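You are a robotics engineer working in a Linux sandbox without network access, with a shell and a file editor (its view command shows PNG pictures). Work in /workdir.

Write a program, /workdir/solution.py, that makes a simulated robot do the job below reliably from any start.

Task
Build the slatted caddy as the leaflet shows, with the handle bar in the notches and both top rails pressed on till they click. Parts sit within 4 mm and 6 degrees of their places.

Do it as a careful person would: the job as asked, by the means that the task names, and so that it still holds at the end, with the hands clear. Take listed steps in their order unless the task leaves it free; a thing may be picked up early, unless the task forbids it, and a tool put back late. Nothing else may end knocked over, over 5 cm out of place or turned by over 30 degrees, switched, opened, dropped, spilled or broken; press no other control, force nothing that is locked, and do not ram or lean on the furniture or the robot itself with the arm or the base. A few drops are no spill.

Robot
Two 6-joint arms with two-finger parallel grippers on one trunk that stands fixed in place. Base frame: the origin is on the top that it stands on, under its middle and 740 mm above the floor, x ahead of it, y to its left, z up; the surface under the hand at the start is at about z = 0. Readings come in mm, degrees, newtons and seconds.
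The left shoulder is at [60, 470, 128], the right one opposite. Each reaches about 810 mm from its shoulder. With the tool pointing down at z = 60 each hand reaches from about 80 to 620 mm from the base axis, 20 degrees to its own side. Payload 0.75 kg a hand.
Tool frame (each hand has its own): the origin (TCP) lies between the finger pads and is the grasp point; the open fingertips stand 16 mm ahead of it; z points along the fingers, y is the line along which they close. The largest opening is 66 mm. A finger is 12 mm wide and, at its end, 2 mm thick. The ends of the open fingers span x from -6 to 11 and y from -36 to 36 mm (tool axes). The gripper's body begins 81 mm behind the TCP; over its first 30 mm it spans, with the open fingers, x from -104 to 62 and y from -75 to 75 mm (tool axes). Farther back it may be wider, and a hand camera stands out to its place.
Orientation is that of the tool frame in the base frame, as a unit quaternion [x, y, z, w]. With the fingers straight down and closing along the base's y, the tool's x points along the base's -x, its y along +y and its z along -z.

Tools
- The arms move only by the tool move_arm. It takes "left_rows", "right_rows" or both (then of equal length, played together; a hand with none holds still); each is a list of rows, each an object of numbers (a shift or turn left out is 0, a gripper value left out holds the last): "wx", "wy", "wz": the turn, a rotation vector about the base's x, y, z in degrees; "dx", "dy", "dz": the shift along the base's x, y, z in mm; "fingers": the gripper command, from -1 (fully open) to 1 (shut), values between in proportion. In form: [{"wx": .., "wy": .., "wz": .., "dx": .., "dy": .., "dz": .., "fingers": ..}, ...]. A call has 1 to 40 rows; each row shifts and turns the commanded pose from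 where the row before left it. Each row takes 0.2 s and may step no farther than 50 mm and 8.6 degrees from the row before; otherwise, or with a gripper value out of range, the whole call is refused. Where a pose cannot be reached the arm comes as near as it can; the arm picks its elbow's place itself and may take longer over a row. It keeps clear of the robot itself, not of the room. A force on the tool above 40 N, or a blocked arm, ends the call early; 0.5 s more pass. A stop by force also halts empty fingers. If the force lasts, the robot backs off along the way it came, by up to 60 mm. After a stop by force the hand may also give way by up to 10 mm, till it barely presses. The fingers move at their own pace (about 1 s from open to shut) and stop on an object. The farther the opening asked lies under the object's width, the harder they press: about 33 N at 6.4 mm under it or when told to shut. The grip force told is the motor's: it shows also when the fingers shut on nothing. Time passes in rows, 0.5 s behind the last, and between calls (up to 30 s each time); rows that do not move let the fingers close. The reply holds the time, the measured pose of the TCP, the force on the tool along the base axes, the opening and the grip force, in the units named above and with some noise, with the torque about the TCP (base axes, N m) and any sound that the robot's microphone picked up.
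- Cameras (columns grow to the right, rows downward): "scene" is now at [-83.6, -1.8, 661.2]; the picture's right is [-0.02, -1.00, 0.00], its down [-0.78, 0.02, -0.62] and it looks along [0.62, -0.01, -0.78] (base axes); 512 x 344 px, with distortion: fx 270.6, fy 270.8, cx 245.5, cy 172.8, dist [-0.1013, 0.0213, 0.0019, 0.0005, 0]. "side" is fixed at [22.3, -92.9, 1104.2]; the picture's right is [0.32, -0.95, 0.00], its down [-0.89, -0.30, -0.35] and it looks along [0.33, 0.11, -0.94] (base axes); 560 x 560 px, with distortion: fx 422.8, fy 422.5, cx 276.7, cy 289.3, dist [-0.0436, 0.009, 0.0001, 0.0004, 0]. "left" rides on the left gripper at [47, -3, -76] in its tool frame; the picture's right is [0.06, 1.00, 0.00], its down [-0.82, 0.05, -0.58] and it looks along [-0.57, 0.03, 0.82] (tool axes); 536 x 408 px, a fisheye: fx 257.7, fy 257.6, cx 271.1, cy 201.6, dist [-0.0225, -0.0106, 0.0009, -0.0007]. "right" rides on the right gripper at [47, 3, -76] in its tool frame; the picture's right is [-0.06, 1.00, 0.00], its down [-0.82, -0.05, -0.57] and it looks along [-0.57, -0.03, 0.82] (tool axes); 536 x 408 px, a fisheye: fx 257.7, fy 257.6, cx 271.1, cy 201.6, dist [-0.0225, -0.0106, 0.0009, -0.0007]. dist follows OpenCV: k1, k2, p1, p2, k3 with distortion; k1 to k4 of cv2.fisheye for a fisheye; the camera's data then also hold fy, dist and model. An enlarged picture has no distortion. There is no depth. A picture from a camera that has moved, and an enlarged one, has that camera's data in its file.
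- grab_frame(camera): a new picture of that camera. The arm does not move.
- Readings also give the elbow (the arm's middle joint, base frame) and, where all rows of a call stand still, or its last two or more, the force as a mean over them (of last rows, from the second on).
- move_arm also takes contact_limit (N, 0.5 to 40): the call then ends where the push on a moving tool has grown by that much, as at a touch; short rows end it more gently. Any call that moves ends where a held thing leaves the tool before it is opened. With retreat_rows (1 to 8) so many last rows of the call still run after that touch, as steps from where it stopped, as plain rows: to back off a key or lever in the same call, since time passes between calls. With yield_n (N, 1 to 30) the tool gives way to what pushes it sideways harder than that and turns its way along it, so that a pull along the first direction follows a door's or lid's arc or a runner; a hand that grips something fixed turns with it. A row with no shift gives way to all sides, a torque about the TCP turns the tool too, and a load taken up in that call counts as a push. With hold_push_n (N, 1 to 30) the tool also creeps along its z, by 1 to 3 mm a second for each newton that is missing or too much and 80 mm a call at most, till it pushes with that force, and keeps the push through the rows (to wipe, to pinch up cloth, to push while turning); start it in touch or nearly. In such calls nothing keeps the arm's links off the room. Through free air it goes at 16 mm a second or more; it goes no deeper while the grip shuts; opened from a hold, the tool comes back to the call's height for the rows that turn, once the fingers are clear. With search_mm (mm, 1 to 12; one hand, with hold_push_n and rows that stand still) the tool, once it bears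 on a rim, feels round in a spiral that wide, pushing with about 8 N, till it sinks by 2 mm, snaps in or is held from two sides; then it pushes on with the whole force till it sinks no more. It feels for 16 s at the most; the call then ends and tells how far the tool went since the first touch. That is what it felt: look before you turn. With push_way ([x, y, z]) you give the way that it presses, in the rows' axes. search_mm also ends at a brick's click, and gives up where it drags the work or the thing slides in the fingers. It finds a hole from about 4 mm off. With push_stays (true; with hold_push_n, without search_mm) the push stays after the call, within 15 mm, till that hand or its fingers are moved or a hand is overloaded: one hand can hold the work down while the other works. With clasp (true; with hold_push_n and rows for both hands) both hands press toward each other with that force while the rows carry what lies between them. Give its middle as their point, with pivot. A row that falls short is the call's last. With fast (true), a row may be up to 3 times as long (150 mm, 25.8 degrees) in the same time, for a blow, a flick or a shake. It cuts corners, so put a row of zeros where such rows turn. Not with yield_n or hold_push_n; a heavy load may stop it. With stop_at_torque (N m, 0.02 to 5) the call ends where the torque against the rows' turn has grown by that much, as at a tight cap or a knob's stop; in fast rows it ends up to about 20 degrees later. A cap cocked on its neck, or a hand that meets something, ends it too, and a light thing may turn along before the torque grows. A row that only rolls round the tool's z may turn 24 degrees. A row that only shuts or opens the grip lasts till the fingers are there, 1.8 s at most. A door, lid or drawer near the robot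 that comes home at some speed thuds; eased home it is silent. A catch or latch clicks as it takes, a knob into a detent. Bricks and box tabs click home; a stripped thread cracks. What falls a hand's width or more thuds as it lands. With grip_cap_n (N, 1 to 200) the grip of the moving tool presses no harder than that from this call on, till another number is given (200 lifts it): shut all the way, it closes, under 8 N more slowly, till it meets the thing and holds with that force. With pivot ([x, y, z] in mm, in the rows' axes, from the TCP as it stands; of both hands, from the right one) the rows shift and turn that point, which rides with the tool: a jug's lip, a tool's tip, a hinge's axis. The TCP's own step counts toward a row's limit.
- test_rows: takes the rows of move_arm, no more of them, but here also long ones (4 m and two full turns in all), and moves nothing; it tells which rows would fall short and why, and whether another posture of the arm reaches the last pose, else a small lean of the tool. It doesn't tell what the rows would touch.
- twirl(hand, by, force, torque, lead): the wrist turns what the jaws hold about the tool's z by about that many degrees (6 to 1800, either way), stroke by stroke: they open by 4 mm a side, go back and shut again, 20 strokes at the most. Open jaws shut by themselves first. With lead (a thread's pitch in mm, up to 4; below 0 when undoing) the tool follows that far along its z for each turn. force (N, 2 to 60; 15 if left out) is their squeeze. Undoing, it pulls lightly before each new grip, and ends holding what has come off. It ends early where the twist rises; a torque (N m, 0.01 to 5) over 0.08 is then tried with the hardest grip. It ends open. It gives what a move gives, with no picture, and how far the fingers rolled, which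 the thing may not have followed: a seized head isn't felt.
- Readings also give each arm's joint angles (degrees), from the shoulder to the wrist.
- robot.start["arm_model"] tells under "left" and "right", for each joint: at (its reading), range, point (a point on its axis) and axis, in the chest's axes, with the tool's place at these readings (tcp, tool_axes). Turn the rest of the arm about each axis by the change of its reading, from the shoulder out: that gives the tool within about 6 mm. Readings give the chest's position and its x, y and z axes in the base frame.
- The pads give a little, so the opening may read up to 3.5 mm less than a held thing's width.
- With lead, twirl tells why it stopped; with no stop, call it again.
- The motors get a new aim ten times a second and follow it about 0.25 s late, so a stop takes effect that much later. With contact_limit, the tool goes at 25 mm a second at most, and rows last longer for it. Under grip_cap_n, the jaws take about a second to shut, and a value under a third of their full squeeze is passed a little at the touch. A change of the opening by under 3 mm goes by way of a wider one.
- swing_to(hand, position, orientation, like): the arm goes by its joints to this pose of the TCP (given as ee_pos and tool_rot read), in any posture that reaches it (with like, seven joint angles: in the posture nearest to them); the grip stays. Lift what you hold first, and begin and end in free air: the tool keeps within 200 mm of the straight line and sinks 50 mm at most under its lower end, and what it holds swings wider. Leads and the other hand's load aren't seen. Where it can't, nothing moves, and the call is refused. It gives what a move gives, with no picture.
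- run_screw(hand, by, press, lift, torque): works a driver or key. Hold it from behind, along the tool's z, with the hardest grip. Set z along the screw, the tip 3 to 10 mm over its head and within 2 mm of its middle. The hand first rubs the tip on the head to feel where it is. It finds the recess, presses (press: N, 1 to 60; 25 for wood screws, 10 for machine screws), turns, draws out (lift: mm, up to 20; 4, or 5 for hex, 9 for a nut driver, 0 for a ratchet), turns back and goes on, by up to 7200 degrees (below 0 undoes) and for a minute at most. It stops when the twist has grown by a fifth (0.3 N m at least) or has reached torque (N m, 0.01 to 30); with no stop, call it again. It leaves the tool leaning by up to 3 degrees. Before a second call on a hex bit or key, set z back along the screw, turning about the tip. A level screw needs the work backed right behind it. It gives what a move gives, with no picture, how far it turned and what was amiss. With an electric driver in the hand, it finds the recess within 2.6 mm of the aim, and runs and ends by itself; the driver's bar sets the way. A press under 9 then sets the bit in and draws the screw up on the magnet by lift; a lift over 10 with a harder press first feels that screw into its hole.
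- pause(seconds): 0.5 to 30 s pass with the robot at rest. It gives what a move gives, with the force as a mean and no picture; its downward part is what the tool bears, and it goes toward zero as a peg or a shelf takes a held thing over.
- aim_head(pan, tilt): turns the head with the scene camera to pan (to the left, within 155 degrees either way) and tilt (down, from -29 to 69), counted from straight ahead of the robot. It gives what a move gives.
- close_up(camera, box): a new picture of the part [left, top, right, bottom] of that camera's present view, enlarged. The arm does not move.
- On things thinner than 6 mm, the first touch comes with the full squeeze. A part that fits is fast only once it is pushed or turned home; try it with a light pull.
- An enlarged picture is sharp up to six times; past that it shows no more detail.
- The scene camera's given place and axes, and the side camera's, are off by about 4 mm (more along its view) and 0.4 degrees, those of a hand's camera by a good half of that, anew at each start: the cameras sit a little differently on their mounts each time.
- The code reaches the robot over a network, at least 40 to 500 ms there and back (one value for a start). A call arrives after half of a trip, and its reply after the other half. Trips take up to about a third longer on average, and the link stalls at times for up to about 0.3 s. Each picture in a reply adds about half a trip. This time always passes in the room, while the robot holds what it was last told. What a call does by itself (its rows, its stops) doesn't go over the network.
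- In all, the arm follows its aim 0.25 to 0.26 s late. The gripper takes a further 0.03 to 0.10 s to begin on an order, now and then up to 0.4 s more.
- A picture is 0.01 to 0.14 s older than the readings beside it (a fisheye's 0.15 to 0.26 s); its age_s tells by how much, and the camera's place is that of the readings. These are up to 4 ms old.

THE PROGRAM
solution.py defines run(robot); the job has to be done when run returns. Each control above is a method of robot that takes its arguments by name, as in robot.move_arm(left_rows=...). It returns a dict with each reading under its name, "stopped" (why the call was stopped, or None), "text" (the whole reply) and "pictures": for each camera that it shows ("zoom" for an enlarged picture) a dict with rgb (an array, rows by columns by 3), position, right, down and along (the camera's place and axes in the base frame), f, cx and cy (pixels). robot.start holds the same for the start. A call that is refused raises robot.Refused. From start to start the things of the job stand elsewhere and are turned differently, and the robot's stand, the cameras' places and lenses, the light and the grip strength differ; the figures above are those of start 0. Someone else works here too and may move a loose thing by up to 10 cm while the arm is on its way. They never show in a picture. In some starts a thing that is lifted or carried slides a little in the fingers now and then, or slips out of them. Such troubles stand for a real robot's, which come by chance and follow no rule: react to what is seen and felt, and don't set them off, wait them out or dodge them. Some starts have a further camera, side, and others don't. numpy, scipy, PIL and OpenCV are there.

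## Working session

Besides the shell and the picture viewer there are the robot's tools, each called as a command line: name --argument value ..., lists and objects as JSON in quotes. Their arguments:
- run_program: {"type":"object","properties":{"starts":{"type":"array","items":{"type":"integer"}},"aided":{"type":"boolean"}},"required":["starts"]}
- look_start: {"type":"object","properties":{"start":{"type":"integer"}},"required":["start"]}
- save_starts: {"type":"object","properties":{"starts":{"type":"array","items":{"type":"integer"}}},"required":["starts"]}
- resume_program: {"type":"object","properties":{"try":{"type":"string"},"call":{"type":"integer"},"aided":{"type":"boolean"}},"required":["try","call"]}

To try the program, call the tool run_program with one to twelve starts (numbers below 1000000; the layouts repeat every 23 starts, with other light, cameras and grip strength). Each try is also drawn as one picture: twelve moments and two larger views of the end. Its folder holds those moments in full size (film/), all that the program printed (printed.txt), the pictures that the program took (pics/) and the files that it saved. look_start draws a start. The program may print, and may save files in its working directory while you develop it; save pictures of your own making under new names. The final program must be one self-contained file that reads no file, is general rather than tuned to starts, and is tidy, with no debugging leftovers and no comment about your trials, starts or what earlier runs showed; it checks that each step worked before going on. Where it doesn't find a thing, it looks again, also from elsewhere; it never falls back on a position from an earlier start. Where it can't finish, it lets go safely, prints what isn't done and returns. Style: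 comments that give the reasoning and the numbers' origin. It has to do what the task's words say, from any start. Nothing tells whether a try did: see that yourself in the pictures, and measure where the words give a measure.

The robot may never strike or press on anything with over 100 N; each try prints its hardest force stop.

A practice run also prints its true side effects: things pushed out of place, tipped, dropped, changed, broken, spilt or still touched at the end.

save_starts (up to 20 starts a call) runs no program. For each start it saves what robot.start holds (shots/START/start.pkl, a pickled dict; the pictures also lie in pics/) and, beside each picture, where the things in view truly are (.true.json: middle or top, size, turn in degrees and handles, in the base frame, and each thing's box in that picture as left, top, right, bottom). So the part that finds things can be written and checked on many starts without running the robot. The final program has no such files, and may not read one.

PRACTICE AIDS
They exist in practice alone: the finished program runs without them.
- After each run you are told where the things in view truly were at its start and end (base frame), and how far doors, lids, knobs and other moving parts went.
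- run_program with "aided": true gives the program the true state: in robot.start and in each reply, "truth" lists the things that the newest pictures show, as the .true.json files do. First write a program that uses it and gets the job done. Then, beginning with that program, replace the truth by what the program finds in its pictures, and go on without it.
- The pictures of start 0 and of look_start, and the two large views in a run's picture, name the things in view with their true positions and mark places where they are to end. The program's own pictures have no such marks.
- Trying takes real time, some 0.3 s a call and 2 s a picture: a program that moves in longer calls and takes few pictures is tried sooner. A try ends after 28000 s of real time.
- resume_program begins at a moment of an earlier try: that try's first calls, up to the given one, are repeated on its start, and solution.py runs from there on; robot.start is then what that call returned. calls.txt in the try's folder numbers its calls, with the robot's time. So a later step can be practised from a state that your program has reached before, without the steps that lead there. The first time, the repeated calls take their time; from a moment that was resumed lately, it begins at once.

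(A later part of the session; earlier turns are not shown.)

```bash
cd /workdir; sed -n 300,600p dev/p4_job.py; cat dev/wrap.py dev/load.py dev/fit.py dev/build.py dev/sub.py dev/ent.py; ls runs
```

```text
    def base_room(self, frames):
        """The room round the base's plate in each of these poses."""
        plate = self.base.shape.boxes[0]
        rim = fill([box(plate[:, 0], plate[:, 1], (10, 10))], 12)
        rim = rim[(np.abs(rim) == plate[1]).any(1)]
        points, room = moved(frames, rim), np.full(frames.shape[:-2], 50.0)
        for owner, frame, shape in self.world.bodies():
            if owner not in (*self.arms, *self.world.group(self.base)):
                room = np.minimum(room, distance(moved(inv(frame), points), shape.hull[None]).min(-1))
        return room

    def better_place(self):
        """A step (see change) that slides the base to where the hands reach it better, or None."""
        now = self.base.at()
        shifts = grid(np.arange(-180, 61, 12), np.arange(-144, 145, 12), np.arange(-90, 91, 7.5))
        steps = np.insert(shifts, [2, 2, 2], 0, axis=1)
        frames = changed(now, steps)
        # Nearer than 165 mm, the hands would brush the trunk.
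        cost = self.awkwardness(frames) + UNREACHABLE * (frames[:, 0, 3] < 165)
        cost += norm(shifts[:, :2]) / 50 + np.abs(shifts[:, 2]) / 20
        order = np.argsort(cost)
        order = order[cost[order] < self.awkwardness(now[None])[0] - 5]  # worth the trouble
        shares = np.linspace(0.1, 1, 10)[:, None]
        wanted = np.minimum(self.base_room(now) - 1 + 10 * shares[:, 0], 12)
        for first in range(0, len(order), 200):
            some = steps[order[first:first + 200]]
            some = some[self.base_room(changed(now, some)) >= wanted[-1]]
            for step in some:
                if (self.base_room(changed(now, shares * step)) >= wanted).all():
                    return step
        return None

    # ---- handling

    def park(self, arm):
        if np.abs(arm.q - PARK).max() > 5:
            arm.travel(PARK)
            arm.swing(PARK)

    def take_turn(self, arm):
        """Only one arm works at a time."""
        for other in self.arms:
            if other is not arm:
                self.park(other)
        self.calibrate(arm)

    def close_on(self, arm, thing, grip, width):
        """Comes down on a thing, looking twice on the way, and shuts the fingers on it."""
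        arm.fingers(open_for(width))
        # The last look is from where the fingertips are just over the thing.
        corners = moved(thing.at(), grid(*thing.shape.hull.T))
        over = corners[:, 2].max() - (thing.at() @ grip)[2, 3] + FINGERTIP + 8
        arm.travel(arm.joints(raised(thing.at() @ grip, over + 35)))
        self.see(arm, thing)
        arm.go(raised(thing.at() @ grip, over))
        self.see(arm, thing)
        arm.settle(raised(thing.at() @ grip, over), within=1.0)
        arm.go(raised(thing.at() @ grip, 1), pace=5, contact_limit=10)
        arm.settle(thing.at() @ grip, within=1.2)
        debug("grip miss", change(grip, inv(thing.at()) @ arm.at()), arm.force)  #D
        arm.fingers(0)
        debug("opening", arm.opening, arm.force)  #D
        if not width - 4.5 < arm.opening < width + 2:  # the pads give by up to 3.5 mm
            raise Trouble(f"the fingers missed the {thing.kind}")

    def pick(self, arm, part, grip):
        self.close_on(arm, part, grip, abs(grip[:3, 1]) @ part.shape.size)
        # The pads centre the part and square it up; its place along them stays.
        off = change(inv(grip), inv(arm.at()) @ part.at())
        held = changed(inv(grip), off * (1, 0, 1, 0, 1, 0))
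        part.put(arm, held, IN_HAND)
        self.withdraw(arm, 65)
        self.feel(part, self.hand_picture(arm))
        debug("in hand", change(inv(grip), part.local()), arm.opening)  #D

    def withdraw(self, arm, height):
        """Straight up, and slowly while the hand is still among things."""
        start = arm.at()
        path = [arm.joints(raised(start, up)) for up in (3, 7, 12, 18, *np.arange(26, height, 12), height)]
        path = [q for q in path if joint_room(q) > 0]
        stopped = arm.follow(path, pressing=True) if path else None
        if stopped:
            raise Trouble(f"the {arm.side} arm was held up ({stopped})")

    def slide_base(self, step):
        """Drags the base by a post. It twists in the grip, so the head watches how it follows."""
        start, shares = self.base.at(), np.linspace(0, 1, 9)
        frames, ways = changed(start, shares[:, None] * step), []
        for arm, (sx, sy), yaw in product(self.arms, CORNERS, range(0, 360, 90)):
            grip = pose((sx * POST_X, sy * POST_Y, 75), yaw * Z) @ DOWN
            costs = np.array([effort(arm, frame @ grip, 70) for frame in frames])
            count = np.argmax(np.r_[costs, UNREACHABLE] >= UNREACHABLE)
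            if count > 2:
                ways.append((costs[:count].mean() - 3 * count, arm, grip, count - 1))
        for _, arm, grip, last in sorted(ways, key=lambda way: way[0]):
            if all(self.is_clear(arm, frames[k] @ grip, open_for(POST), self.world.group(self.base) if k else [self.base])
                   for k in (0, last // 2, last)):
                break
        else:
            raise Trouble("no hand can take hold of the base")
        debug("slide", step, arm.side, grip[:3, 3], last)  #D
        self.take_turn(arm)
        self.close_on(arm, self.base, grip, POST)
        for _ in range(8):
            left = change(self.base.at() @ grip, frames[last] @ grip)
            size = max(norm(left[:2]) / 70, abs(left[5]) / 25)
            debug("left", left, arm.force)  #D
            if size < 0.1:
                break
            ahead = changed(self.base.at(), change(self.base.at(), frames[last]) * (1, 1, 0, 0, 0, 1) / max(size, 1))
            before = arm.at()
            aim = changed(arm.tool(arm.goal), change(arm.tool(arm.q), before))
            stopped = arm.follow(arm.line(ahead @ inv(self.base.at()) @ aim, 8), pressing=True)
            guess = arm.at() @ inv(before) @ self.base.at()
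            self.base.put(None, on_table(*guess[:2, 3], heading(guess)), [10, 10, 0.5, 0.2, 0.2, 5])
            caddy = self.world.group(self.base)
            if self.world.fit(self.scene_picture(caddy), caddy, SURE) < SURE or stopped:
                break
        arm.fingers(66)
        self.withdraw(arm, 100)
        self.world.loosen(self.base.errors, [3, 3, 0, 0, 0, 1.5])
        self.see(arm, self.base)

    def offset(self, part, place):
        """Of a part from its place on the base: along, across and up; roll, pitch and yaw."""
        upright = pose(place[:3, 3], heading(place) * Z)
        return change(pose(), inv(self.base.at() @ upright) @ part.at() @ inv(place) @ upright)

    def gap(self, part, place):
        """How far the part's higher end is above its place."""
        off = self.offset(part, place)
        return off[2] + abs(part.shape.size[0] / 2 * sin(off[4]))

    def insert(self, arm, seat, place):
        part = arm.load

        def tool(height):
            return self.base.at() @ raised(place, height) @ inv(part.local())

        def foot():
            return (part.local() @ inv(place) @ raised(place, -part.shape.size[2] / 2))[:3, 3]

        arm.travel(arm.joints(tool(seat.mouth + APPROACH)))
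        self.watch(arm)
        debug("above", self.offset(part, place), "mouth", seat.mouth)  #D
        for _ in range(5):
            arm.go(tool(seat.mouth + 5), pace=6)
            for _ in range(3):
                self.watch(arm)
                off = self.offset(part, place)
                arm.settle(tool(seat.mouth + 5), foot(), 0.6)
                debug("hover", off, self.offset(part, place), change(part.nominal, part.local()))  #D
                if norm(off[:2]) < 3 and norm(off[3:]) < 2:  # so small a correction is sure
                    break
            arm.shift(seat.mouth - 9 - self.offset(part, place)[2], 2.4)
            debug("pushed", self.offset(part, place), arm.force)  #D
            self.watch(arm)
            debug("entered?", self.offset(part, place), change(part.nominal, part.local()))  #D
            if self.gap(part, place) < seat.mouth - 3:
                break
            arm.follow(arm.line(raised(arm.at(), 10), 3), pressing=True)
        else:
            raise Trouble(f"the {part.kind} does not go in")
        arm.clicked = False
        stopped = arm.follow(arm.line(tool(-2), 4), pressing=True, contact_limit=12)
        debug("down", self.offset(part, place), arm.force, stopped)  #D
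        if part.kind == "top rail":
            for force in CLICK_FORCES:
                arm.push(force, 30)
                debug("pressed", self.offset(part, place), arm.force)  #D
                if arm.clicked:
                    break
            arm.follow(arm.line(raised(arm.at(), -1), 4), pressing=True)
        gap = max(self.gap(part, place), 0)
        arm.fingers(open_for(part.shape.size[1]))
        part.put(self.base, raised(place, gap / 3), [1, 1, 1.5 + gap / 2, 1, 1 + gap / 3, 0.5])
        seat.part, seat.turned, seat.clicked = part, place, arm.clicked
        self.withdraw(arm, max(60, 150 - arm.at()[2, 3]))
        self.inspect(arm, seat)

    def inspect(self, arm, seat):
        """Checks with both cameras that a part has stayed in its seat, and how high it lies."""
        part, supports = seat.part, []
        others = [one for one in self.world.group(self.base) if one is not part]
        self.world.loosen(self.base.errors, NUDGED)
        for picture in self.hand_picture(arm), self.scene_picture([self.base]):
            self.world.fit(picture, others)
            supports.append(self.world.fit(picture, [part]))
        debug("SEATED", part.kind, self.offset(part, seat.turned), supports)  #D
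        if max(supports) < 0.7:
            self.lose(part)
            raise Trouble(f"the {part.kind} is not in its place")

    def lose(self, thing):
        thing.parent = thing.nominal = None
        for seat in self.seats:
            if seat.part is thing:
                seat.part = None

    def advance(self):
        """Builds in one more part."""
        kind = self.open_seats()[0].kind
        parts = self.spare(kind)
        if not self.base.known or not parts:
            raise Trouble(f"can't see the {kind if self.base.known else 'base'}")
        for _ in range(3):
            step = self.better_place() if len(self.open_seats()) == len(self.seats) else None
            if step is None:
                break
            self.slide_base(step)
        for part in parts:
            way = self.plan(part)
            if way:
                break
        else:
            raise Trouble(f"no hand can take the {kind} to its place")
        arm, grip, seat, place = way
        debug("PLAN", kind, arm.side, grip[:3, 3], grip[:3, 2], seat.place[:3, 3], arm.joints(self.base.at() @ place @ grip))  #D
        self.take_turn(arm)
        if part.parent is not arm:
            self.pick(arm, part, grip)
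        self.insert(arm, seat, place)

    def back_off(self):
        """Takes both hands out of the way; a part that is still held comes along."""
        for arm in self.arms:
            if arm.load and arm.opening < 4:
                self.lose(arm.load)
            if np.abs(arm.q - PARK).max() > 5:
                arm.goal, arm.trim = arm.q, arm.trim.clip(-0.7, 0.7)
                if not arm.load:
                    arm.fingers(open_for(arm.opening))
                if arm.at()[2, 3] < 170:
                    self.withdraw(arm, 190 - arm.at()[2, 3])
                self.park(arm)

    def begin(self):
        for arm in self.arms:
            arm.swing(PARK)

    def build(self):
        setbacks = 0
        while setbacks < 4:
            try:
                self.back_off()
                self.survey()
                if not self.open_seats():
                    return
                while self.open_seats():
                    checkpoint(self)  #D
                    self.advance()
                    setbacks = 0
            except Trouble as trouble:
                print(f"Setback: {trouble}.")
                debug("TROUBLE", trouble)  #D
                checkpoint(self)  #D
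                setbacks += 1


def run(robot):
    builder = Builder(robot)
    builder.begin()
    builder.build()

# ======================= development harness =======================
import pickle, os, io, time, traceback, json, sys
np.set_printoptions(precision=1, suppress=True, linewidth=250)
_S = dict(calls=0, fits=0, t=0, log=None, pic=None)
def debug(*a):
    print(f"[{_S['calls']} {_S['t']:.0f}s]", *a, file=_S['log'], flush=True)
class _Pick(pickle.Pickler):
    def persistent_id(self, o):
        if isinstance(o, Shape): return 'shape:' + next(k for k, v in SHAPES.items() if v is o)
        if isinstance(o, _Robot): return 'robot'
        if isinstance(o, Picture): return None
    def reducer_override(self, o):
        if isinstance(o, type) and o.__name__ in ('Builder', 'World', 'Arm', 'Thing', 'Seat'): return (eval, (f'__import__("builtins")._ns["{o.__name__}"]',))
        return NotImplemented
def _load(f, robot=None, ns=None):
    import builtins; builtins._ns = ns or globals()
    class U(pickle.Unpickler):
        def persistent_load(self, k): return robot if k == 'robot' else builtins._ns['SHAPES'][k[6:]]
    return U(open(f, 'rb')).load()
def checkpoint(b):
    _Pick(open(f"ck{_S['calls']}.pkl", 'wb')).dump(b); debug('checkpoint')
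class _Robot:
    def __init__(s, r): s._r = r; s.start = r.start; s.Refused = r.Refused
    def __getattr__(s, name):
        def call(**k):
            _S['calls'] += 1; o = getattr(s._r, name)(**k); _S['t'] = o.get('time', _S['t'])
            extra = [l for l in o['text'].split('\n') if not l.startswith(('left_', 'right_', 'time', 'chest', 'head pan', 'left joints', 'right joints'))]
            if extra and name not in ('close_up', 'test_rows'): debug('TEXT', name, extra)
            if name == 'test_rows' and 'every row' not in o['text']: debug('test', o['text'][:150])
            if 'truth' in o: _S['truth'] = o.pop('truth')
            return o
        return call
_pinit = Picture.__init__
def _init(s, data, camera):
    _pinit(s, data, camera); s.meta = {k: v for k, v in data.items() if k != 'rgb'}; s.meta['call'] = _S['calls']
Picture.__init__ = _init
_fit = World.fit
def _logfit(w, picture, things, *a, **k):
    _S['fits'] += 1; n = _S['fits']
    _Pick(open(f"fits/{n}.pkl", 'wb')).dump((w, picture.meta, picture.camera, things))
    b = inv(picture.camera.at()) @ things[0].at(); s = _fit(w, picture, things, *a, **k); c = change(b, inv(picture.camera.at()) @ things[0].at())
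    debug(f"   fit{n} {picture.camera.parent.side if picture.camera.parent else 'scene'} {things[0].kind}x{len(things)} {s:.2f} d={norm(c[:3]):.1f}/{norm(c[3:]):.1f}"); return s
World.fit = _logfit
_follow = Arm.follow
def _logfollow(a, path, *x, **k):
    q0, aim0, t0 = a.q.copy(), a.solve(a.command), _S['t']; r = _follow(a, path, *x, **k)
    _S['mv'].write(json.dumps(dict(call=_S['calls'], side=a.side, n=len(path), dt=_S['t'] - t0, q0=q0.tolist(), aim0=aim0.tolist(), want=np.array(path[-1]).tolist(), q=a.q.tolist(), aim=a.solve(a.command).tolist(), f=a.force.tolist(), stop=r, fn=sys._getframe(1).f_code.co_name)) + '\n'); _S['mv'].flush(); return r
Arm.follow = _logfollow
_run = run
def run(robot):
    os.makedirs('fits', exist_ok=True); _S['log'] = open('dbg.txt', 'w'); _S['mv'] = open('mv.txt', 'w'); r = _Robot(robot); t0 = time.time()
    try:
        if RESUME:
            _S['calls'] = int(RESUME.split('ck')[-1][:-4]); _load(RESUME, r).build()
        else: _run(r)
    except Exception:
        debug(traceback.format_exc()); print(traceback.format_exc()[-400:])
    print('real %.0fs cpu %.0fs' % (time.time() - t0, time.process_time()))
import glob, json, pickle, sys, os, time
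for _f in sorted(glob.glob('/workdir/dev/p[0-9]_*.py')): exec(compile(open(_f).read(),_f,'exec'))
np.set_printoptions(precision=2,suppress=True,linewidth=200)
def undist(p):
    K=np.array([[p['f'],0,p['cx']],[0,p['fy'],p['cy']],[0,0,1]]); f=p['f']*.92; K2=np.array([[f,0,p['cx']],[0,f,p['cy']],[0,0,1]])
    q=dict(p); q['rgb']=cv2.undistort(p['rgb'],K,np.array(p['dist']),None,K2); q['f']=f; return q
def campose(p):
    u,_,v=np.linalg.svd(np.array([p['right'],p['down'],p['along']]).T); m=pose(p['position']); m[:3,:3]=u@v; return m
def truth(n):
    T={}
    for f in sorted(glob.glob(f'/workdir/shots/{n}/pics/*.true.json')):
        for t in json.load(open(f))['things']: T[(t['name'],*t['centre'])]=t
    return list(T.values())
def overlay(W,P,things,rgb,sc=1.5):
    E=Edges(W,P,things,W.state,np.zeros((len(W.state),1)),0); im=cv2.resize(rgb[...,::-1].copy(),None,fx=sc,fy=sc,interpolation=cv2.INTER_CUBIC)
    if len(E.pixels):
        m=E.pull(np.zeros(len(E.pixels)),.5)[0]
        for u,f,r,k in zip(E.pixels,E.free,E.rim,m):
            c=(0,0,255) if k<.2 and r else (0,255,0) if f else (255,255,0) if r else (255,0,255)
            u=((u+.5)*sc).astype(int); im[u[1]-1:u[1]+1,u[0]-1:u[0]+1]=c
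    return im
def mont(ims,cols,out='/tmp/o.png'):
    H=max(i.shape[0] for i in ims); Wd=max(i.shape[1] for i in ims)
    ims=[cv2.copyMakeBorder(i,0,H-i.shape[0],0,Wd-i.shape[1],cv2.BORDER_CONSTANT) for i in ims]
    while len(ims)%cols: ims.append(np.zeros_like(ims[0]))
    cv2.imwrite(out,np.vstack([np.hstack(ims[r*cols:(r+1)*cols]) for r in range(len(ims)//cols)]))
def debug(*a): print(*a)
def checkpoint(b): pass
def _load(f,robot=None):
    import builtins; builtins._ns=globals()
    class U(pickle.Unpickler):
        def persistent_load(self,k): return robot if k=='robot' else SHAPES[k[6:]]
    return U(open(f,'rb')).load()
def rundir(r): return r if os.path.isdir(r) else sorted(glob.glob(f'/workdir/runs/{r}*'))[0]
def picfile(d,call):
    calls=[int(l.split()[0]) for l in open(d+'/calls.txt') if 'close_up' in l]; files=sorted(glob.glob(d+'/pics/*_zoom.png'),key=lambda f:int(os.path.basename(f).split('_')[0]))
    return files[calls.index(call)-len(calls)]
def loadfit(r,n):
    d=rundir(r); W,meta,cam,things=_load(f'{d}/fits/{n}.pkl'); meta['rgb']=cv2.imread(picfile(d,meta['call']))[...,::-1].copy()
    return W,Picture(meta,cam),things,meta['rgb']
# usage: fit.py run scale cols n n n ...  -> /tmp/o.png with refitted overlays (n:b = before fitting)
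exec(open('/workdir/dev/load.py').read())
ims=[]
for a in sys.argv[4:]:
    r,n=a.split('/') if '/' in a else (sys.argv[1],a)
    W,P,things,rgb=loadfit(r,n.rstrip('b')); b=things[0].local()
    s=0 if n.endswith('b') else W.fit(P,things,0); print(n,things[0].kind,'%.2f'%s,change(b,things[0].local()))
    im=overlay(W,P,things,rgb,float(sys.argv[2])); cv2.putText(im,a,(4,16),0,.6,(0,255,255),1); ims.append(im)
mont(ims,int(sys.argv[3]))
import glob, sys
src=''.join(open(f).read() for f in sorted(glob.glob('/workdir/dev/p[0-9]_*.py')))
if sys.argv[1:]==['final']: src=''.join(l for l in src.splitlines(True) if not l.rstrip().endswith('#D'))
else: src+=open('/workdir/dev/wrap.py').read()+'RESUME=%r\n'%('/workdir/runs/'+sys.argv[1] if sys.argv[1:] else None)
compile(src,'s','exec'); open('/workdir/solution.py','w').write(src)
def sub(p, *pairs):
    p='/workdir/dev/'+p; s=open(p).read()
    for a,b in zip(pairs[::2],pairs[1::2]):
        assert s.count(a)==1,(s.count(a),a)
        s=s.replace(a,b)
    open(p,'w').write(s)
def between(p,a,b,new):
    """replace from the start of a up to (not including) b"""
    p='/workdir/dev/'+p; s=open(p).read(); assert s.count(a)==1,(s.count(a),a); i=s.index(a); j=s.index(b,i+1) if b else len(s)
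    open(p,'w').write(s[:i]+new+s[j:])
# entry statistics: hover (after settle) -> pushed -> entered
import re,sys,glob
for d in sorted(sum([glob.glob('/workdir/runs/'+a+'*') for a in sys.argv[1:]],[])):
    print(d.split('/')[-1]); L=[l for l in open(d+'/dbg.txt')]
    for l in L:
        v=[[float(x) for x in g.split()] for g in re.findall(r'\[([-\d. e+]+)\]',l[l.index(']'):])] if ']' in l else []
        if 'PLAN' in l: kind=' '.join(l.split()[3:6])
        if ' above ' in l: mouth=float(l.split()[-1])
        if ' hover ' in l: h=v[1]
        if ' pushed ' in l: p=v[0]; f=v[1]
        if 'entered?' in l:
            e=v[0]; print(f"{l.split()[0]:5} {kind:18} hov {h[0]:4.1f} {h[1]:4.1f} {h[2]-mouth:4.1f} p{h[4]:4.1f} y{h[5]:4.1f} | push {p[0]:4.1f} {p[1]:4.1f} {p[2]-mouth:5.1f} y{p[5]:4.1f} F{f[2]:4.1f} | ent {e[0]:4.1f} {e[1]:4.1f} {e[2]-mouth:5.1f} p{e[4]:4.1f} inhand z{v[1][2]:4.1f} p{v[1][4]:4.1f}")
        if re.search('TROUBLE|slide|left \[.*\] \[.*\]$|pressed|heard',l) and 'PLAN' not in l: print('   ',l.strip()[:130])
003_start0
004_start0
005_start0
006_start0
007_start0
008_start0
009_start0
010_start100
010_start101
010_start102
010_start103
011_start100
011_start101
012_start101
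013_start13
014_start13
015_start13
016_start13
017_start24
017_start26
017_start34
```

```bash
cd /workdir; sed -i 's/if re.search(.TROUBLE|slide|left \\\[/if re.search(r\x27TROUBLE|slide|left \\[/' dev/ent.py; python dev/ent.py 017 | head -80; grep -n -A60 'fit62 ' runs/017_start24/dbg.txt | cut -c1-170 | head -70
```

```text
017_start24
    [14 6s] slide [ 0.  48.   0.   0.   0.  -7.5] left [100. -62.  75.] 8
    [23 34s] left [ 5.3 57.2 -0.1 -0.  -0.  -7.4] [-0.4 -0.5  3.8]
    [25 36s] left [ 1.8  2.2 -0.1  0.1 -0.   0.2] [-0.  -5.1  0.1]
[54   long slat left     hov  0.1 -0.4  4.0 p-0.3 y-0.2 | push -0.1 -0.1  -7.8 y-0.3 F 0.1 | ent -0.3 -0.1  -7.3 p 0.4 inhand z-1.5 p-1.0
[80   long slat left     hov -0.2  0.2  4.0 p 0.1 y 0.1 | push  0.1 -0.6  -7.8 y-0.1 F 0.2 | ent  0.3 -0.3  -8.0 p 0.2 inhand z-0.4 p-0.9
[113  end slat right     hov  0.4  0.6  5.3 p-0.0 y-0.2 | push -0.8 -0.3  -5.3 y-0.1 F 5.8 | ent  0.2 -0.8  -2.7 p-0.4 inhand z-4.1 p 4.5
[124  end slat right     hov -0.2 -0.5  4.7 p-0.5 y 0.0 | push -0.3 -0.2  -4.9 y 0.1 F 7.0 | ent -0.3 -0.4  -2.3 p-0.3 inhand z-6.1 p 3.7
[131  end slat right     hov  0.3  0.1  6.2 p-0.6 y 0.0 | push -0.7  0.3  -3.9 y 0.1 F 6.3 | ent -0.9 -0.2  -3.2 p 0.9 inhand z-7.5 p 3.5
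[140  end slat right     hov -0.6  0.2  4.4 p-0.3 y 0.2 | push -1.4  0.4  -2.7 y 0.2 F 5.3 | ent -1.4  0.2  -2.6 p 0.4 inhand z-7.7 p 3.4
[149  end slat right     hov  0.2 -0.3  3.5 p 0.7 y 0.2 | push -0.8 -0.4  -3.3 y 0.3 F 3.3 | ent -0.8 -0.4  -3.0 p 0.7 inhand z-7.5 p 3.0
    [150 217s] TROUBLE the end slat does not go in
[173  end slat right     hov -1.0  0.5  3.6 p-0.3 y-0.6 | push -2.7  0.2  -2.4 y-0.5 F 5.1 | ent -2.6  0.0  -1.1 p-1.3 inhand z-7.2 p 2.8
[182  end slat right     hov -0.0  0.3  4.0 p 0.2 y 0.3 | push -2.1  1.1  -4.4 y 0.2 F 6.0 | ent -2.2  0.5  -4.0 p 1.3 inhand z-7.2 p 1.2
[193  end slat right     hov -0.6  0.2  4.9 p-0.4 y-0.0 | push -1.5 -0.1  -5.2 y-0.1 F 6.5 | ent -2.1 -0.1  -5.5 p 2.1 inhand z-7.2 p-0.5
[223  end slat right     hov  0.7 -0.8  6.1 p-0.2 y-0.1 | push  1.2  0.2  -7.7 y 0.0 F 0.8 | ent  1.0 -0.2  -8.1 p-0.2 inhand z-0.7 p 0.1
[257  long slat left     hov -1.0 -0.3  3.6 p 0.2 y 0.3 | push -1.2  0.4  -4.5 y 0.0 F 6.0 | ent -1.0  0.6  -4.6 p 1.0 inhand z-0.8 p 0.4
[267  long slat left     hov  0.1 -0.6  6.1 p-0.0 y 0.2 | push -0.4 -0.2  -7.0 y 0.2 F 0.8 | ent -0.3 -0.4  -6.9 p 0.5 inhand z-0.6 p 0.4
[298  long slat left     hov  1.0 -0.5  7.8 p-0.7 y-0.0 | push  1.0 -1.7  -5.9 y-0.7 F 3.1 | ent  1.4 -1.3  -5.6 p-2.1 inhand z-0.2 p-1.2
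[306  long slat left     hov -0.0 -0.2  5.4 p-0.1 y-0.0 | push  1.5 -0.5  -5.4 y-0.2 F 1.5 | ent  1.6 -0.4  -5.4 p-0.9 inhand z-0.4 p-1.9
[334  notched slat right hov  0.1 -0.3  5.3 p 0.2 y-0.3 | push  0.6  0.3  -7.2 y 0.0 F 0.8 | ent  0.7  0.3  -7.4 p 0.1 inhand z-0.3 p 0.7
[367  notched slat right hov -0.4  0.6  8.0 p 0.1 y 0.1 | push -1.4  0.9   6.1 y 0.1 F20.4 | ent -1.9  0.4   5.6 p 1.8 inhand z-0.4 p 0.3
[378  notched slat right hov -0.4 -0.3  6.7 p 0.4 y-0.1 | push -1.2 -0.3   5.3 y-0.2 F23.3 | ent -1.4 -0.6   5.4 p 1.5 inhand z-0.3 p 0.3
[389  notched slat right hov -0.3  0.0  6.5 p 0.6 y-0.2 | push -2.3 -0.2   5.1 y-0.2 F25.0 | ent -2.2 -0.5   5.7 p 1.0 inhand z-0.9 p 1.4
[399  notched slat right hov  0.3  0.7  7.0 p 0.4 y 0.2 | push -0.8  0.8   5.6 y 0.3 F26.9 | ent -0.6  0.6   5.8 p 1.4 inhand z-1.4 p 1.9
[407  notched slat right hov  0.2 -0.4  6.8 p 0.0 y 0.0 | push -3.3 -1.3   3.8 y 0.4 F27.4 | ent -3.4 -1.1   5.6 p-0.2 inhand z-2.9 p 3.9
    [408 608s] TROUBLE the notched slat does not go in
[429  notched slat right hov -0.7 -0.2  7.3 p 0.3 y 0.3 | push -2.0 -0.1   5.6 y 0.4 F19.8 | ent -2.2 -0.3   5.5 p 1.6 inhand z-4.2 p 6.1
[438  notched slat right hov -0.3 -0.0  6.7 p 0.2 y 0.1 | push -3.5  0.0   5.0 y 0.1 F23.0 | ent -3.7 -0.3   5.4 p 0.6 inhand z-4.7 p 7.7
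[449  notched slat right hov  0.3  0.3  7.1 p 0.1 y 0.4 | push -1.3 -0.1   5.3 y 0.5 F26.1 | ent -1.6 -0.2   5.2 p 1.4 inhand z-5.2 p 8.7
[460  notched slat right hov -1.7 -0.5  6.4 p 0.1 y-0.6 | push -2.3 -0.1   5.3 y-0.0 F27.6 | ent -2.1 -0.3   5.2 p 1.2 inhand z-5.4 p 8.6
[477  notched slat right hov -0.4 -0.2  6.3 p 0.1 y-0.1 | push -1.5 -0.2   4.0 y 0.0 F28.9 | ent -1.6 -0.2   4.6 p 1.6 inhand z-6.2 p 8.1
    [478 704s] TROUBLE the notched slat does not go in
[498  notched slat right hov  0.4 -0.5  7.1 p 0.1 y-0.3 | push -1.6 -0.3   5.3 y-0.2 F15.1 | ent -1.4 -0.5   5.4 p 1.7 inhand z-6.2 p 7.8
[509  notched slat right hov  1.1 -0.2  7.5 p 0.4 y-0.5 | push -1.8 -0.2   5.2 y-0.3 F20.8 | ent -1.8 -0.2   4.9 p 1.9 inhand z-6.1 p 8.0
[520  notched slat right hov -0.8 -0.7  7.3 p-0.4 y-0.5 | push -1.9 -0.5   5.6 y-0.2 F20.7 | ent -2.1 -0.6   5.4 p 1.2 inhand z-6.3 p 8.1
[531  notched slat right hov -1.0  0.6  6.4 p 0.4 y-0.0 | push -3.1  0.4   5.3 y 0.2 F22.9 | ent -2.9  0.3   5.2 p 1.5 inhand z-6.6 p 8.8
[538  notched slat right hov  0.3  0.2  6.7 p-0.3 y-0.2 | push -1.4 -0.2   5.3 y-0.3 F23.9 | ent -1.5 -0.3   5.1 p 1.2 inhand z-6.9 p 9.1
    [539 790s] TROUBLE the notched slat does not go in
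[559  notched slat right hov  0.3 -0.1  6.9 p 0.5 y 0.2 | push -1.7 -0.1   5.5 y 0.1 F16.6 | ent -1.7 -0.2   5.3 p 2.1 inhand z-7.0 p 9.3
[570  notched slat right hov -0.7  0.3  6.6 p 0.5 y 0.0 | push -2.1 -0.2   5.8 y-0.0 F19.1 | ent -2.0 -0.1   5.5 p 2.0 inhand z-7.0 p 9.1
[585  notched slat right hov -0.5  0.8  6.5 p 0.2 y 0.0 | push -2.1  1.1   5.3 y 0.1 F22.9 | ent -2.3  0.8   5.2 p 1.5 inhand z-7.1 p 9.5
[596  notched slat right hov -1.7 -0.6  6.2 p 0.2 y 0.1 | push -3.0 -0.6   4.7 y 0.1 F24.5 | ent -2.6 -0.8   5.4 p 0.6 inhand z-7.7 p10.7
[605  notched slat right hov  0.7 -0.3  5.8 p 0.9 y 0.2 | push -2.3 -0.6   3.9 y 0.3 F24.3 | ent -2.1 -0.8   5.2 p 0.2 inhand z-8.7 p12.7
    [606 880s] TROUBLE the notched slat does not go in
017_start26
    [12 6s] slide [-84. -12.   0.   0.   0.  75.] left [100.  62.  75.] 8
    [23 43s] left [-208.1  -77.5   -0.    -0.     0.    75. ] [-0.9 -0.   1.3]
    [25 46s] left [-134.6  -72.3    0.1    0.2    0.    52.7] [ 1.8 -4.  -1.5]
    [27 50s] left [-64.1 -50.9   0.4   0.1   0.   28.4] [-0.2  1.6 -1.9]
    [29 54s] left [-8.2 -8.6 -0.1  0.  -0.1  4.1] [ 0.5  2.3 -2.9]
    [31 56s] left [ 0.5 -0.4  0.2 -0.   0.  -0.1] [ 0.3  2.7 -2.9]
[58   long slat left     hov  0.4 -0.4  4.5 p 0.2 y-0.1 | push  0.7 -0.1  -7.3 y-0.2 F 0.7 | ent  0.6 -0.3  -7.3 p-0.3 inhand z-0.0 p-0.4
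[90   long slat left     hov -0.5 -1.4  3.7 p-0.4 y-0.5 | push  1.6 -1.4  -4.2 y-0.5 F 2.6 | ent  1.3 -1.5  -2.7 p-2.0 inhand z-2.6 p-0.2
[101  long slat left     hov  1.0  0.4  5.5 p 0.1 y 0.4 | push  0.4  0.4  -8.4 y 0.3 F-0.3 | ent -0.2  0.2  -8.2 p 1.4 inhand z-1.2 p 0.7
[128  end slat right     hov  0.1 -0.0  7.0 p 0.3 y-0.1 | push -0.1  0.1  -9.6 y 0.2 F 1.0 | ent  0.3 -0.0  -9.7 p 0.2 inhand z-1.1 p 0.2
[157  end slat right     hov -0.2 -0.5  3.8 p-0.1 y 0.1 | push -1.9 -0.7  -3.4 y-0.0 F 7.1 | ent -1.9 -0.7  -3.4 p 0.4 inhand z 0.2 p-0.5
[168  end slat right     hov  0.8  0.0  7.5 p 0.4 y-0.0 | push  0.0  0.1  -8.5 y 0.3 F 0.7 | ent -0.1 -0.0  -8.5 p 0.6 inhand z 0.1 p-1.1
[200  long slat left     hov -0.5  0.3  6.2 p-0.2 y-0.2 | push  1.2 -0.2 -10.7 y-0.3 F 0.7 | ent  0.8 -0.2 -10.7 p-0.2 inhand z 0.3 p-0.1
[229  long slat left     hov  1.0 -1.1  2.9 p 0.3 y 0.3 | push -0.7  0.2  -3.7 y 0.1 F 0.4 | ent -1.0  0.4  -2.5 p-0.1 inhand z-1.5 p 0.7
[240  long slat left     hov -0.0 -0.8  5.3 p-0.3 y 0.2 | push  0.2 -0.4  -7.9 y-0.4 F 0.5 | ent  0.5 -0.2  -6.4 p-1.5 inhand z-2.0 p 1.1
[267  notched slat right hov  0.4 -0.3  5.0 p-0.0 y 0.2 | push -0.5 -0.2  -6.3 y 0.2 F 1.2 | ent -0.3 -0.3  -6.2 p 0.3 inhand z 1.0 p 2.5
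[296  notched slat right hov  0.1  0.0  2.2 p 0.4 y-0.2 | push -1.0 -0.9  -1.9 y-0.0 F 4.7 | ent -1.1 -1.3  -1.9 p 0.6 inhand z 0.0 p 0.4
[305  notched slat right hov -0.4  0.1  4.6 p 0.0 y-0.1 | push -1.2 -0.6  -4.9 y-0.2 F 1.8 | ent -1.2 -0.3  -4.9 p 0.5 inhand z-0.3 p 0.3
[338  handle bar left    hov  0.2  0.0  4.3 p 0.3 y-0.2 | push -1.4  0.7  -3.4 y-0.4 F 1.9 | ent -1.3  0.6  -3.2 p 0.7 inhand z-0.9 p 0.2
[347  handle bar left    hov -0.3 -0.0  6.6 p 0.2 y-0.1 | push -1.0 -1.3  -6.4 y-0.0 F 1.4 | ent -1.1 -1.1  -5.8 p 2.1 inhand z-1.8 p-1.1
[355  handle bar left    hov -0.4 -0.2  6.6 p 0.7 y-0.3 | push -2.5 -0.3  -5.5 y-0.1 F 1.9 | ent -2.6 -0.2  -5.1 p 1.7 inhand z-2.6 p-2.0
[363  handle bar left    hov -0.2 -0.3  5.7 p 0.3 y 0.1 | push -1.7 -0.8  -7.2 y 0.1 F 0.4 | ent -1.6 -0.5  -7.2 p 0.7 inhand z-3.2 p-2.4
[395  top rail right     hov -1.0 -0.2  4.6 p 0.2 y-0.1 | push -1.0 -0.5  -4.3 y 0.3 F 3.8 | ent -0.7 -0.3  -4.1 p 0.8 inhand z 0.2 p-0.2
[406  top rail right     hov  0.6  0.6  5.7 p-0.2 y 0.0 | push -0.3  0.1  -7.5 y 0.3 F 0.7 | ent -0.1  0.1  -7.7 p 0.1 inhand z 0.4 p-0.1
    [408 658s] TEXT move_arm ['heard: snap']
    [408 658s] pressed [-0.4  0.3  0.7 -0.1  0.5  0. ] [-4.5 -6.2 15.9]
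[437  top rail right     hov  0.1  0.5  2.9 p-0.3 y 0.1 | push  1.2  1.0  -2.2 y 0.2 F 9.7 | ent  0.9  1.1  -2.4 p-0.4 inhand z 0.1 p 0.2
[448  top rail right     hov -0.4  0.4  2.2 p 0.3 y 0.2 | push  0.3  0.4  -5.0 y 0.4 F 3.1 | ent  0.4  0.4  -4.4 p-1.3 inhand z-0.4 p-1.0
[461  top rail right     hov  0.0 -0.0  4.4 p 0.3 y 0.2 | push  0.2 -0.0  -6.5 y 0.3 F 0.3 | ent  0.5 -0.0  -6.5 p 0.2 inhand z-0.5 p-1.0
    [462 727s] TEXT move_arm ['heard: snap']
    [465 732s] pressed [ 0.2 -0.2  0.7  1.  -0.7  0.2] [-0.2 -2.4 16.1]
017_start34
    [17 25s] slide [-168.    12.     0.     0.     0.    -7.5] left [-100.   62.   75.] 8
    [27 50s] left [-156.3   23.8    0.     0.     0.    -7.6] [-0.1  0.   2.8]
89:[85 124s]    fit62 scene long slatx1 0.00 d=0.0/0.0
90-[85 124s] SEATED long slat [ 0.2  0.3 -0.8 -0.1 -0.2  0. ] [np.float64(0.9615318848976847), np.float64(0.0)]
91-[85 124s] checkpoint
92-[86 124s] test right hand would fall short: row 9, 10 (row 9: the arm would meet the other arm; short by 198.0 mm and 21.0 degrees; no clear posture reaches the last
93-[86 124s] PLAN end slat right [ 0.   0.  12.5] [ 0. -0. -1.] [100.    0.   38.5] [86.2 32.  77.3  0.  70.8  8.9]
94-[90 141s]    fit63 right basex3 0.98 d=20.6/4.1
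95-[93 147s]    fit64 right notched slatx4 1.00 d=3.5/0.6
96-[95 149s]    fit65 right notched slatx4 1.00 d=0.6/0.2
97-[97 153s] grip miss [ 0.1  0.1 -0.3 -0.2  0.  -0.1] [0.2 0.1 0.9]
98-[98 154s] opening 11.0 [0.5 0.7 2.4]
99-[100 157s]    fit66 right end slatx1 1.00 d=0.6/0.4
100-[100 157s] in hand [ 0.3 -0.  -0.7 -0.   0.4  0.1] 11.0
101-[102 163s]    fit67 right basex3 1.00 d=1.4/0.4
102-[102 163s]    fit68 right end slatx1 0.96 d=1.7/1.9
103-[103 163s]    fit69 scene basex3 0.97 d=0.1/0.0
104-[103 163s]    fit70 scene end slatx1 0.87 d=0.6/0.3
105-[103 163s] above [  0.7  -0.2 127.7  -0.3  -1.9  -0.1] mouth 90.0
106-[105 166s]    fit71 right basex3 1.00 d=1.1/0.0
107-[105 166s]    fit72 right end slatx1 1.00 d=1.9/2.4
108-[106 166s]    fit73 scene basex3 0.99 d=0.4/0.0
109-[106 166s]    fit74 scene end slatx1 0.86 d=0.6/0.6
110-[110 172s] hover [-0.7 -1.1 97.5 -0.1 -1.3  0.3] [ 0.4  0.6 95.3  0.1 -0.  -0.2] [ 0.1  0.2 -1.7  0.1  3.8  0.6]
111-[111 174s] pushed [-0.8 -0.3 84.7  0.   0.4 -0.1] [-0.2 -2.5  5.8]
112-[112 174s]    fit75 right basex3 1.00 d=0.6/0.1
113-[112 174s]    fit76 right end slatx1 1.00 d=2.7/1.2
114-[113 174s]    fit77 scene basex3 0.97 d=0.1/0.0
115-[113 174s]    fit78 scene end slatx1 0.96 d=0.4/0.5
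116-[113 174s] entered? [ 0.2 -0.8 87.3 -0.1 -0.4 -0.3] [ 0.5  0.3 -4.1 -0.   4.5  0.8]
117-[116 178s]    fit79 right basex3 1.00 d=0.2/0.1
118-[116 178s]    fit80 right end slatx1 1.00 d=0.2/0.1
119-[117 178s]    fit81 scene basex3 0.98 d=0.3/0.0
120-[117 178s]    fit82 scene end slatx1 0.96 d=0.8/0.8
121-[121 185s] hover [-1.9 -1.6 95.8 -0.3  1.3  0.3] [-0.2 -0.5 94.7 -0.1 -0.5  0. ] [ 0.4  0.4 -3.5 -0.1  3.6  0.8]
122-[122 187s] pushed [-0.3 -0.2 85.1 -0.1 -0.2  0.1] [-1.6 -1.8  7. ]
123-[123 187s]    fit83 right basex3 1.00 d=0.3/0.1
124-[123 187s]    fit84 right end slatx1 0.98 d=2.2/0.4
125-[124 187s]    fit85 scene basex3 0.97 d=0.1/0.0
126-[124 187s]    fit86 scene end slatx1 0.86 d=0.5/0.3
127-[124 187s] entered? [-0.3 -0.4 87.7 -0.1 -0.3 -0.3] [ 0.6  0.4 -6.1 -0.1  3.7  1.1]
128-[127 191s]    fit87 right basex3 1.00 d=0.3/0.0
129-[127 191s]    fit88 right end slatx1 0.95 d=0.8/0.5
130-[128 191s]    fit89 scene basex3 0.97 d=0.3/0.0
131-[128 191s]    fit90 scene end slatx1 0.80 d=0.3/0.3
132-[128 191s] hover [ 0.3  0.1 96.2  0.2 -0.6  0. ] [ 0.3  0.1 96.2  0.2 -0.6  0. ] [ 0.9  0.4 -7.  -0.   4.4  1.3]
133-[129 194s] pushed [-0.7  0.3 86.1 -0.1 -0.   0.1] [-0.9 -0.5  6.3]
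134-[130 194s]    fit91 right basex3 1.00 d=0.6/0.1
135-[130 194s]    fit92 right end slatx1 0.95 d=0.6/0.8
136-[131 194s]    fit93 scene basex3 0.99 d=0.4/0.0
137-[131 194s]    fit94 scene end slatx1 0.93 d=0.1/0.1
138-[131 194s] entered? [-0.9 -0.2 86.8 -0.   0.9  0.1] [ 0.8  0.4 -7.5  0.   3.5  1.3]
139-[134 198s]    fit95 right basex3 1.00 d=0.9/0.3
140-[134 198s]    fit96 right end slatx1 0.94 d=0.2/0.1
141-[135 198s]    fit97 scene basex3 0.99 d=0.0/0.0
142-[135 198s]    fit98 scene end slatx1 0.83 d=0.2/0.1
143-[137 202s] hover [ 0.   0.5 94.9  0.3 -0.3 -0.6] [-0.6  0.2 94.4 -0.  -0.3  0.2] [ 0.9  0.4 -7.8  0.1  3.6  1.2]
144-[138 204s] pushed [-1.4  0.4 87.3 -0.2  0.2  0.2] [-0.7 -0.8  5.3]
145-[139 204s]    fit99 right basex3 1.00 d=0.3/0.1
146-[139 204s]    fit100 right end slatx1 0.92 d=0.1/0.1
147-[140 204s]    fit101 scene basex3 0.99 d=0.1/0.0
148-[140 204s]    fit102 scene end slatx1 0.93 d=0.1/0.2
149-[140 204s] entered? [-1.4  0.2 87.4 -0.2  0.4  0.2] [ 0.8  0.4 -7.7  0.1  3.4  1.2]
```

```bash
cd /workdir; python dev/fit.py 017_start24 1.2 3 66 68 72 76 70 78
```

```text
66 end slat 1.00 [ 0.29 -0.01 -0.21 -0.02  0.38  0.08]
68 end slat 0.96 [ 0.41  0.09 -1.39  0.02  1.93  0.2 ]
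72 end slat 1.00 [ 0.31  0.09 -1.78  0.07  2.39  0.28]
76 end slat 1.00 [ 0.42  0.13 -2.58  0.05  1.13  0.24]
70 end slat 0.87 [-0.27  0.01  0.31  0.06 -0.37 -0.  ]
78 end slat 0.96 [ 0.07  0.03  0.24 -0.12 -0.41  0.01]
```

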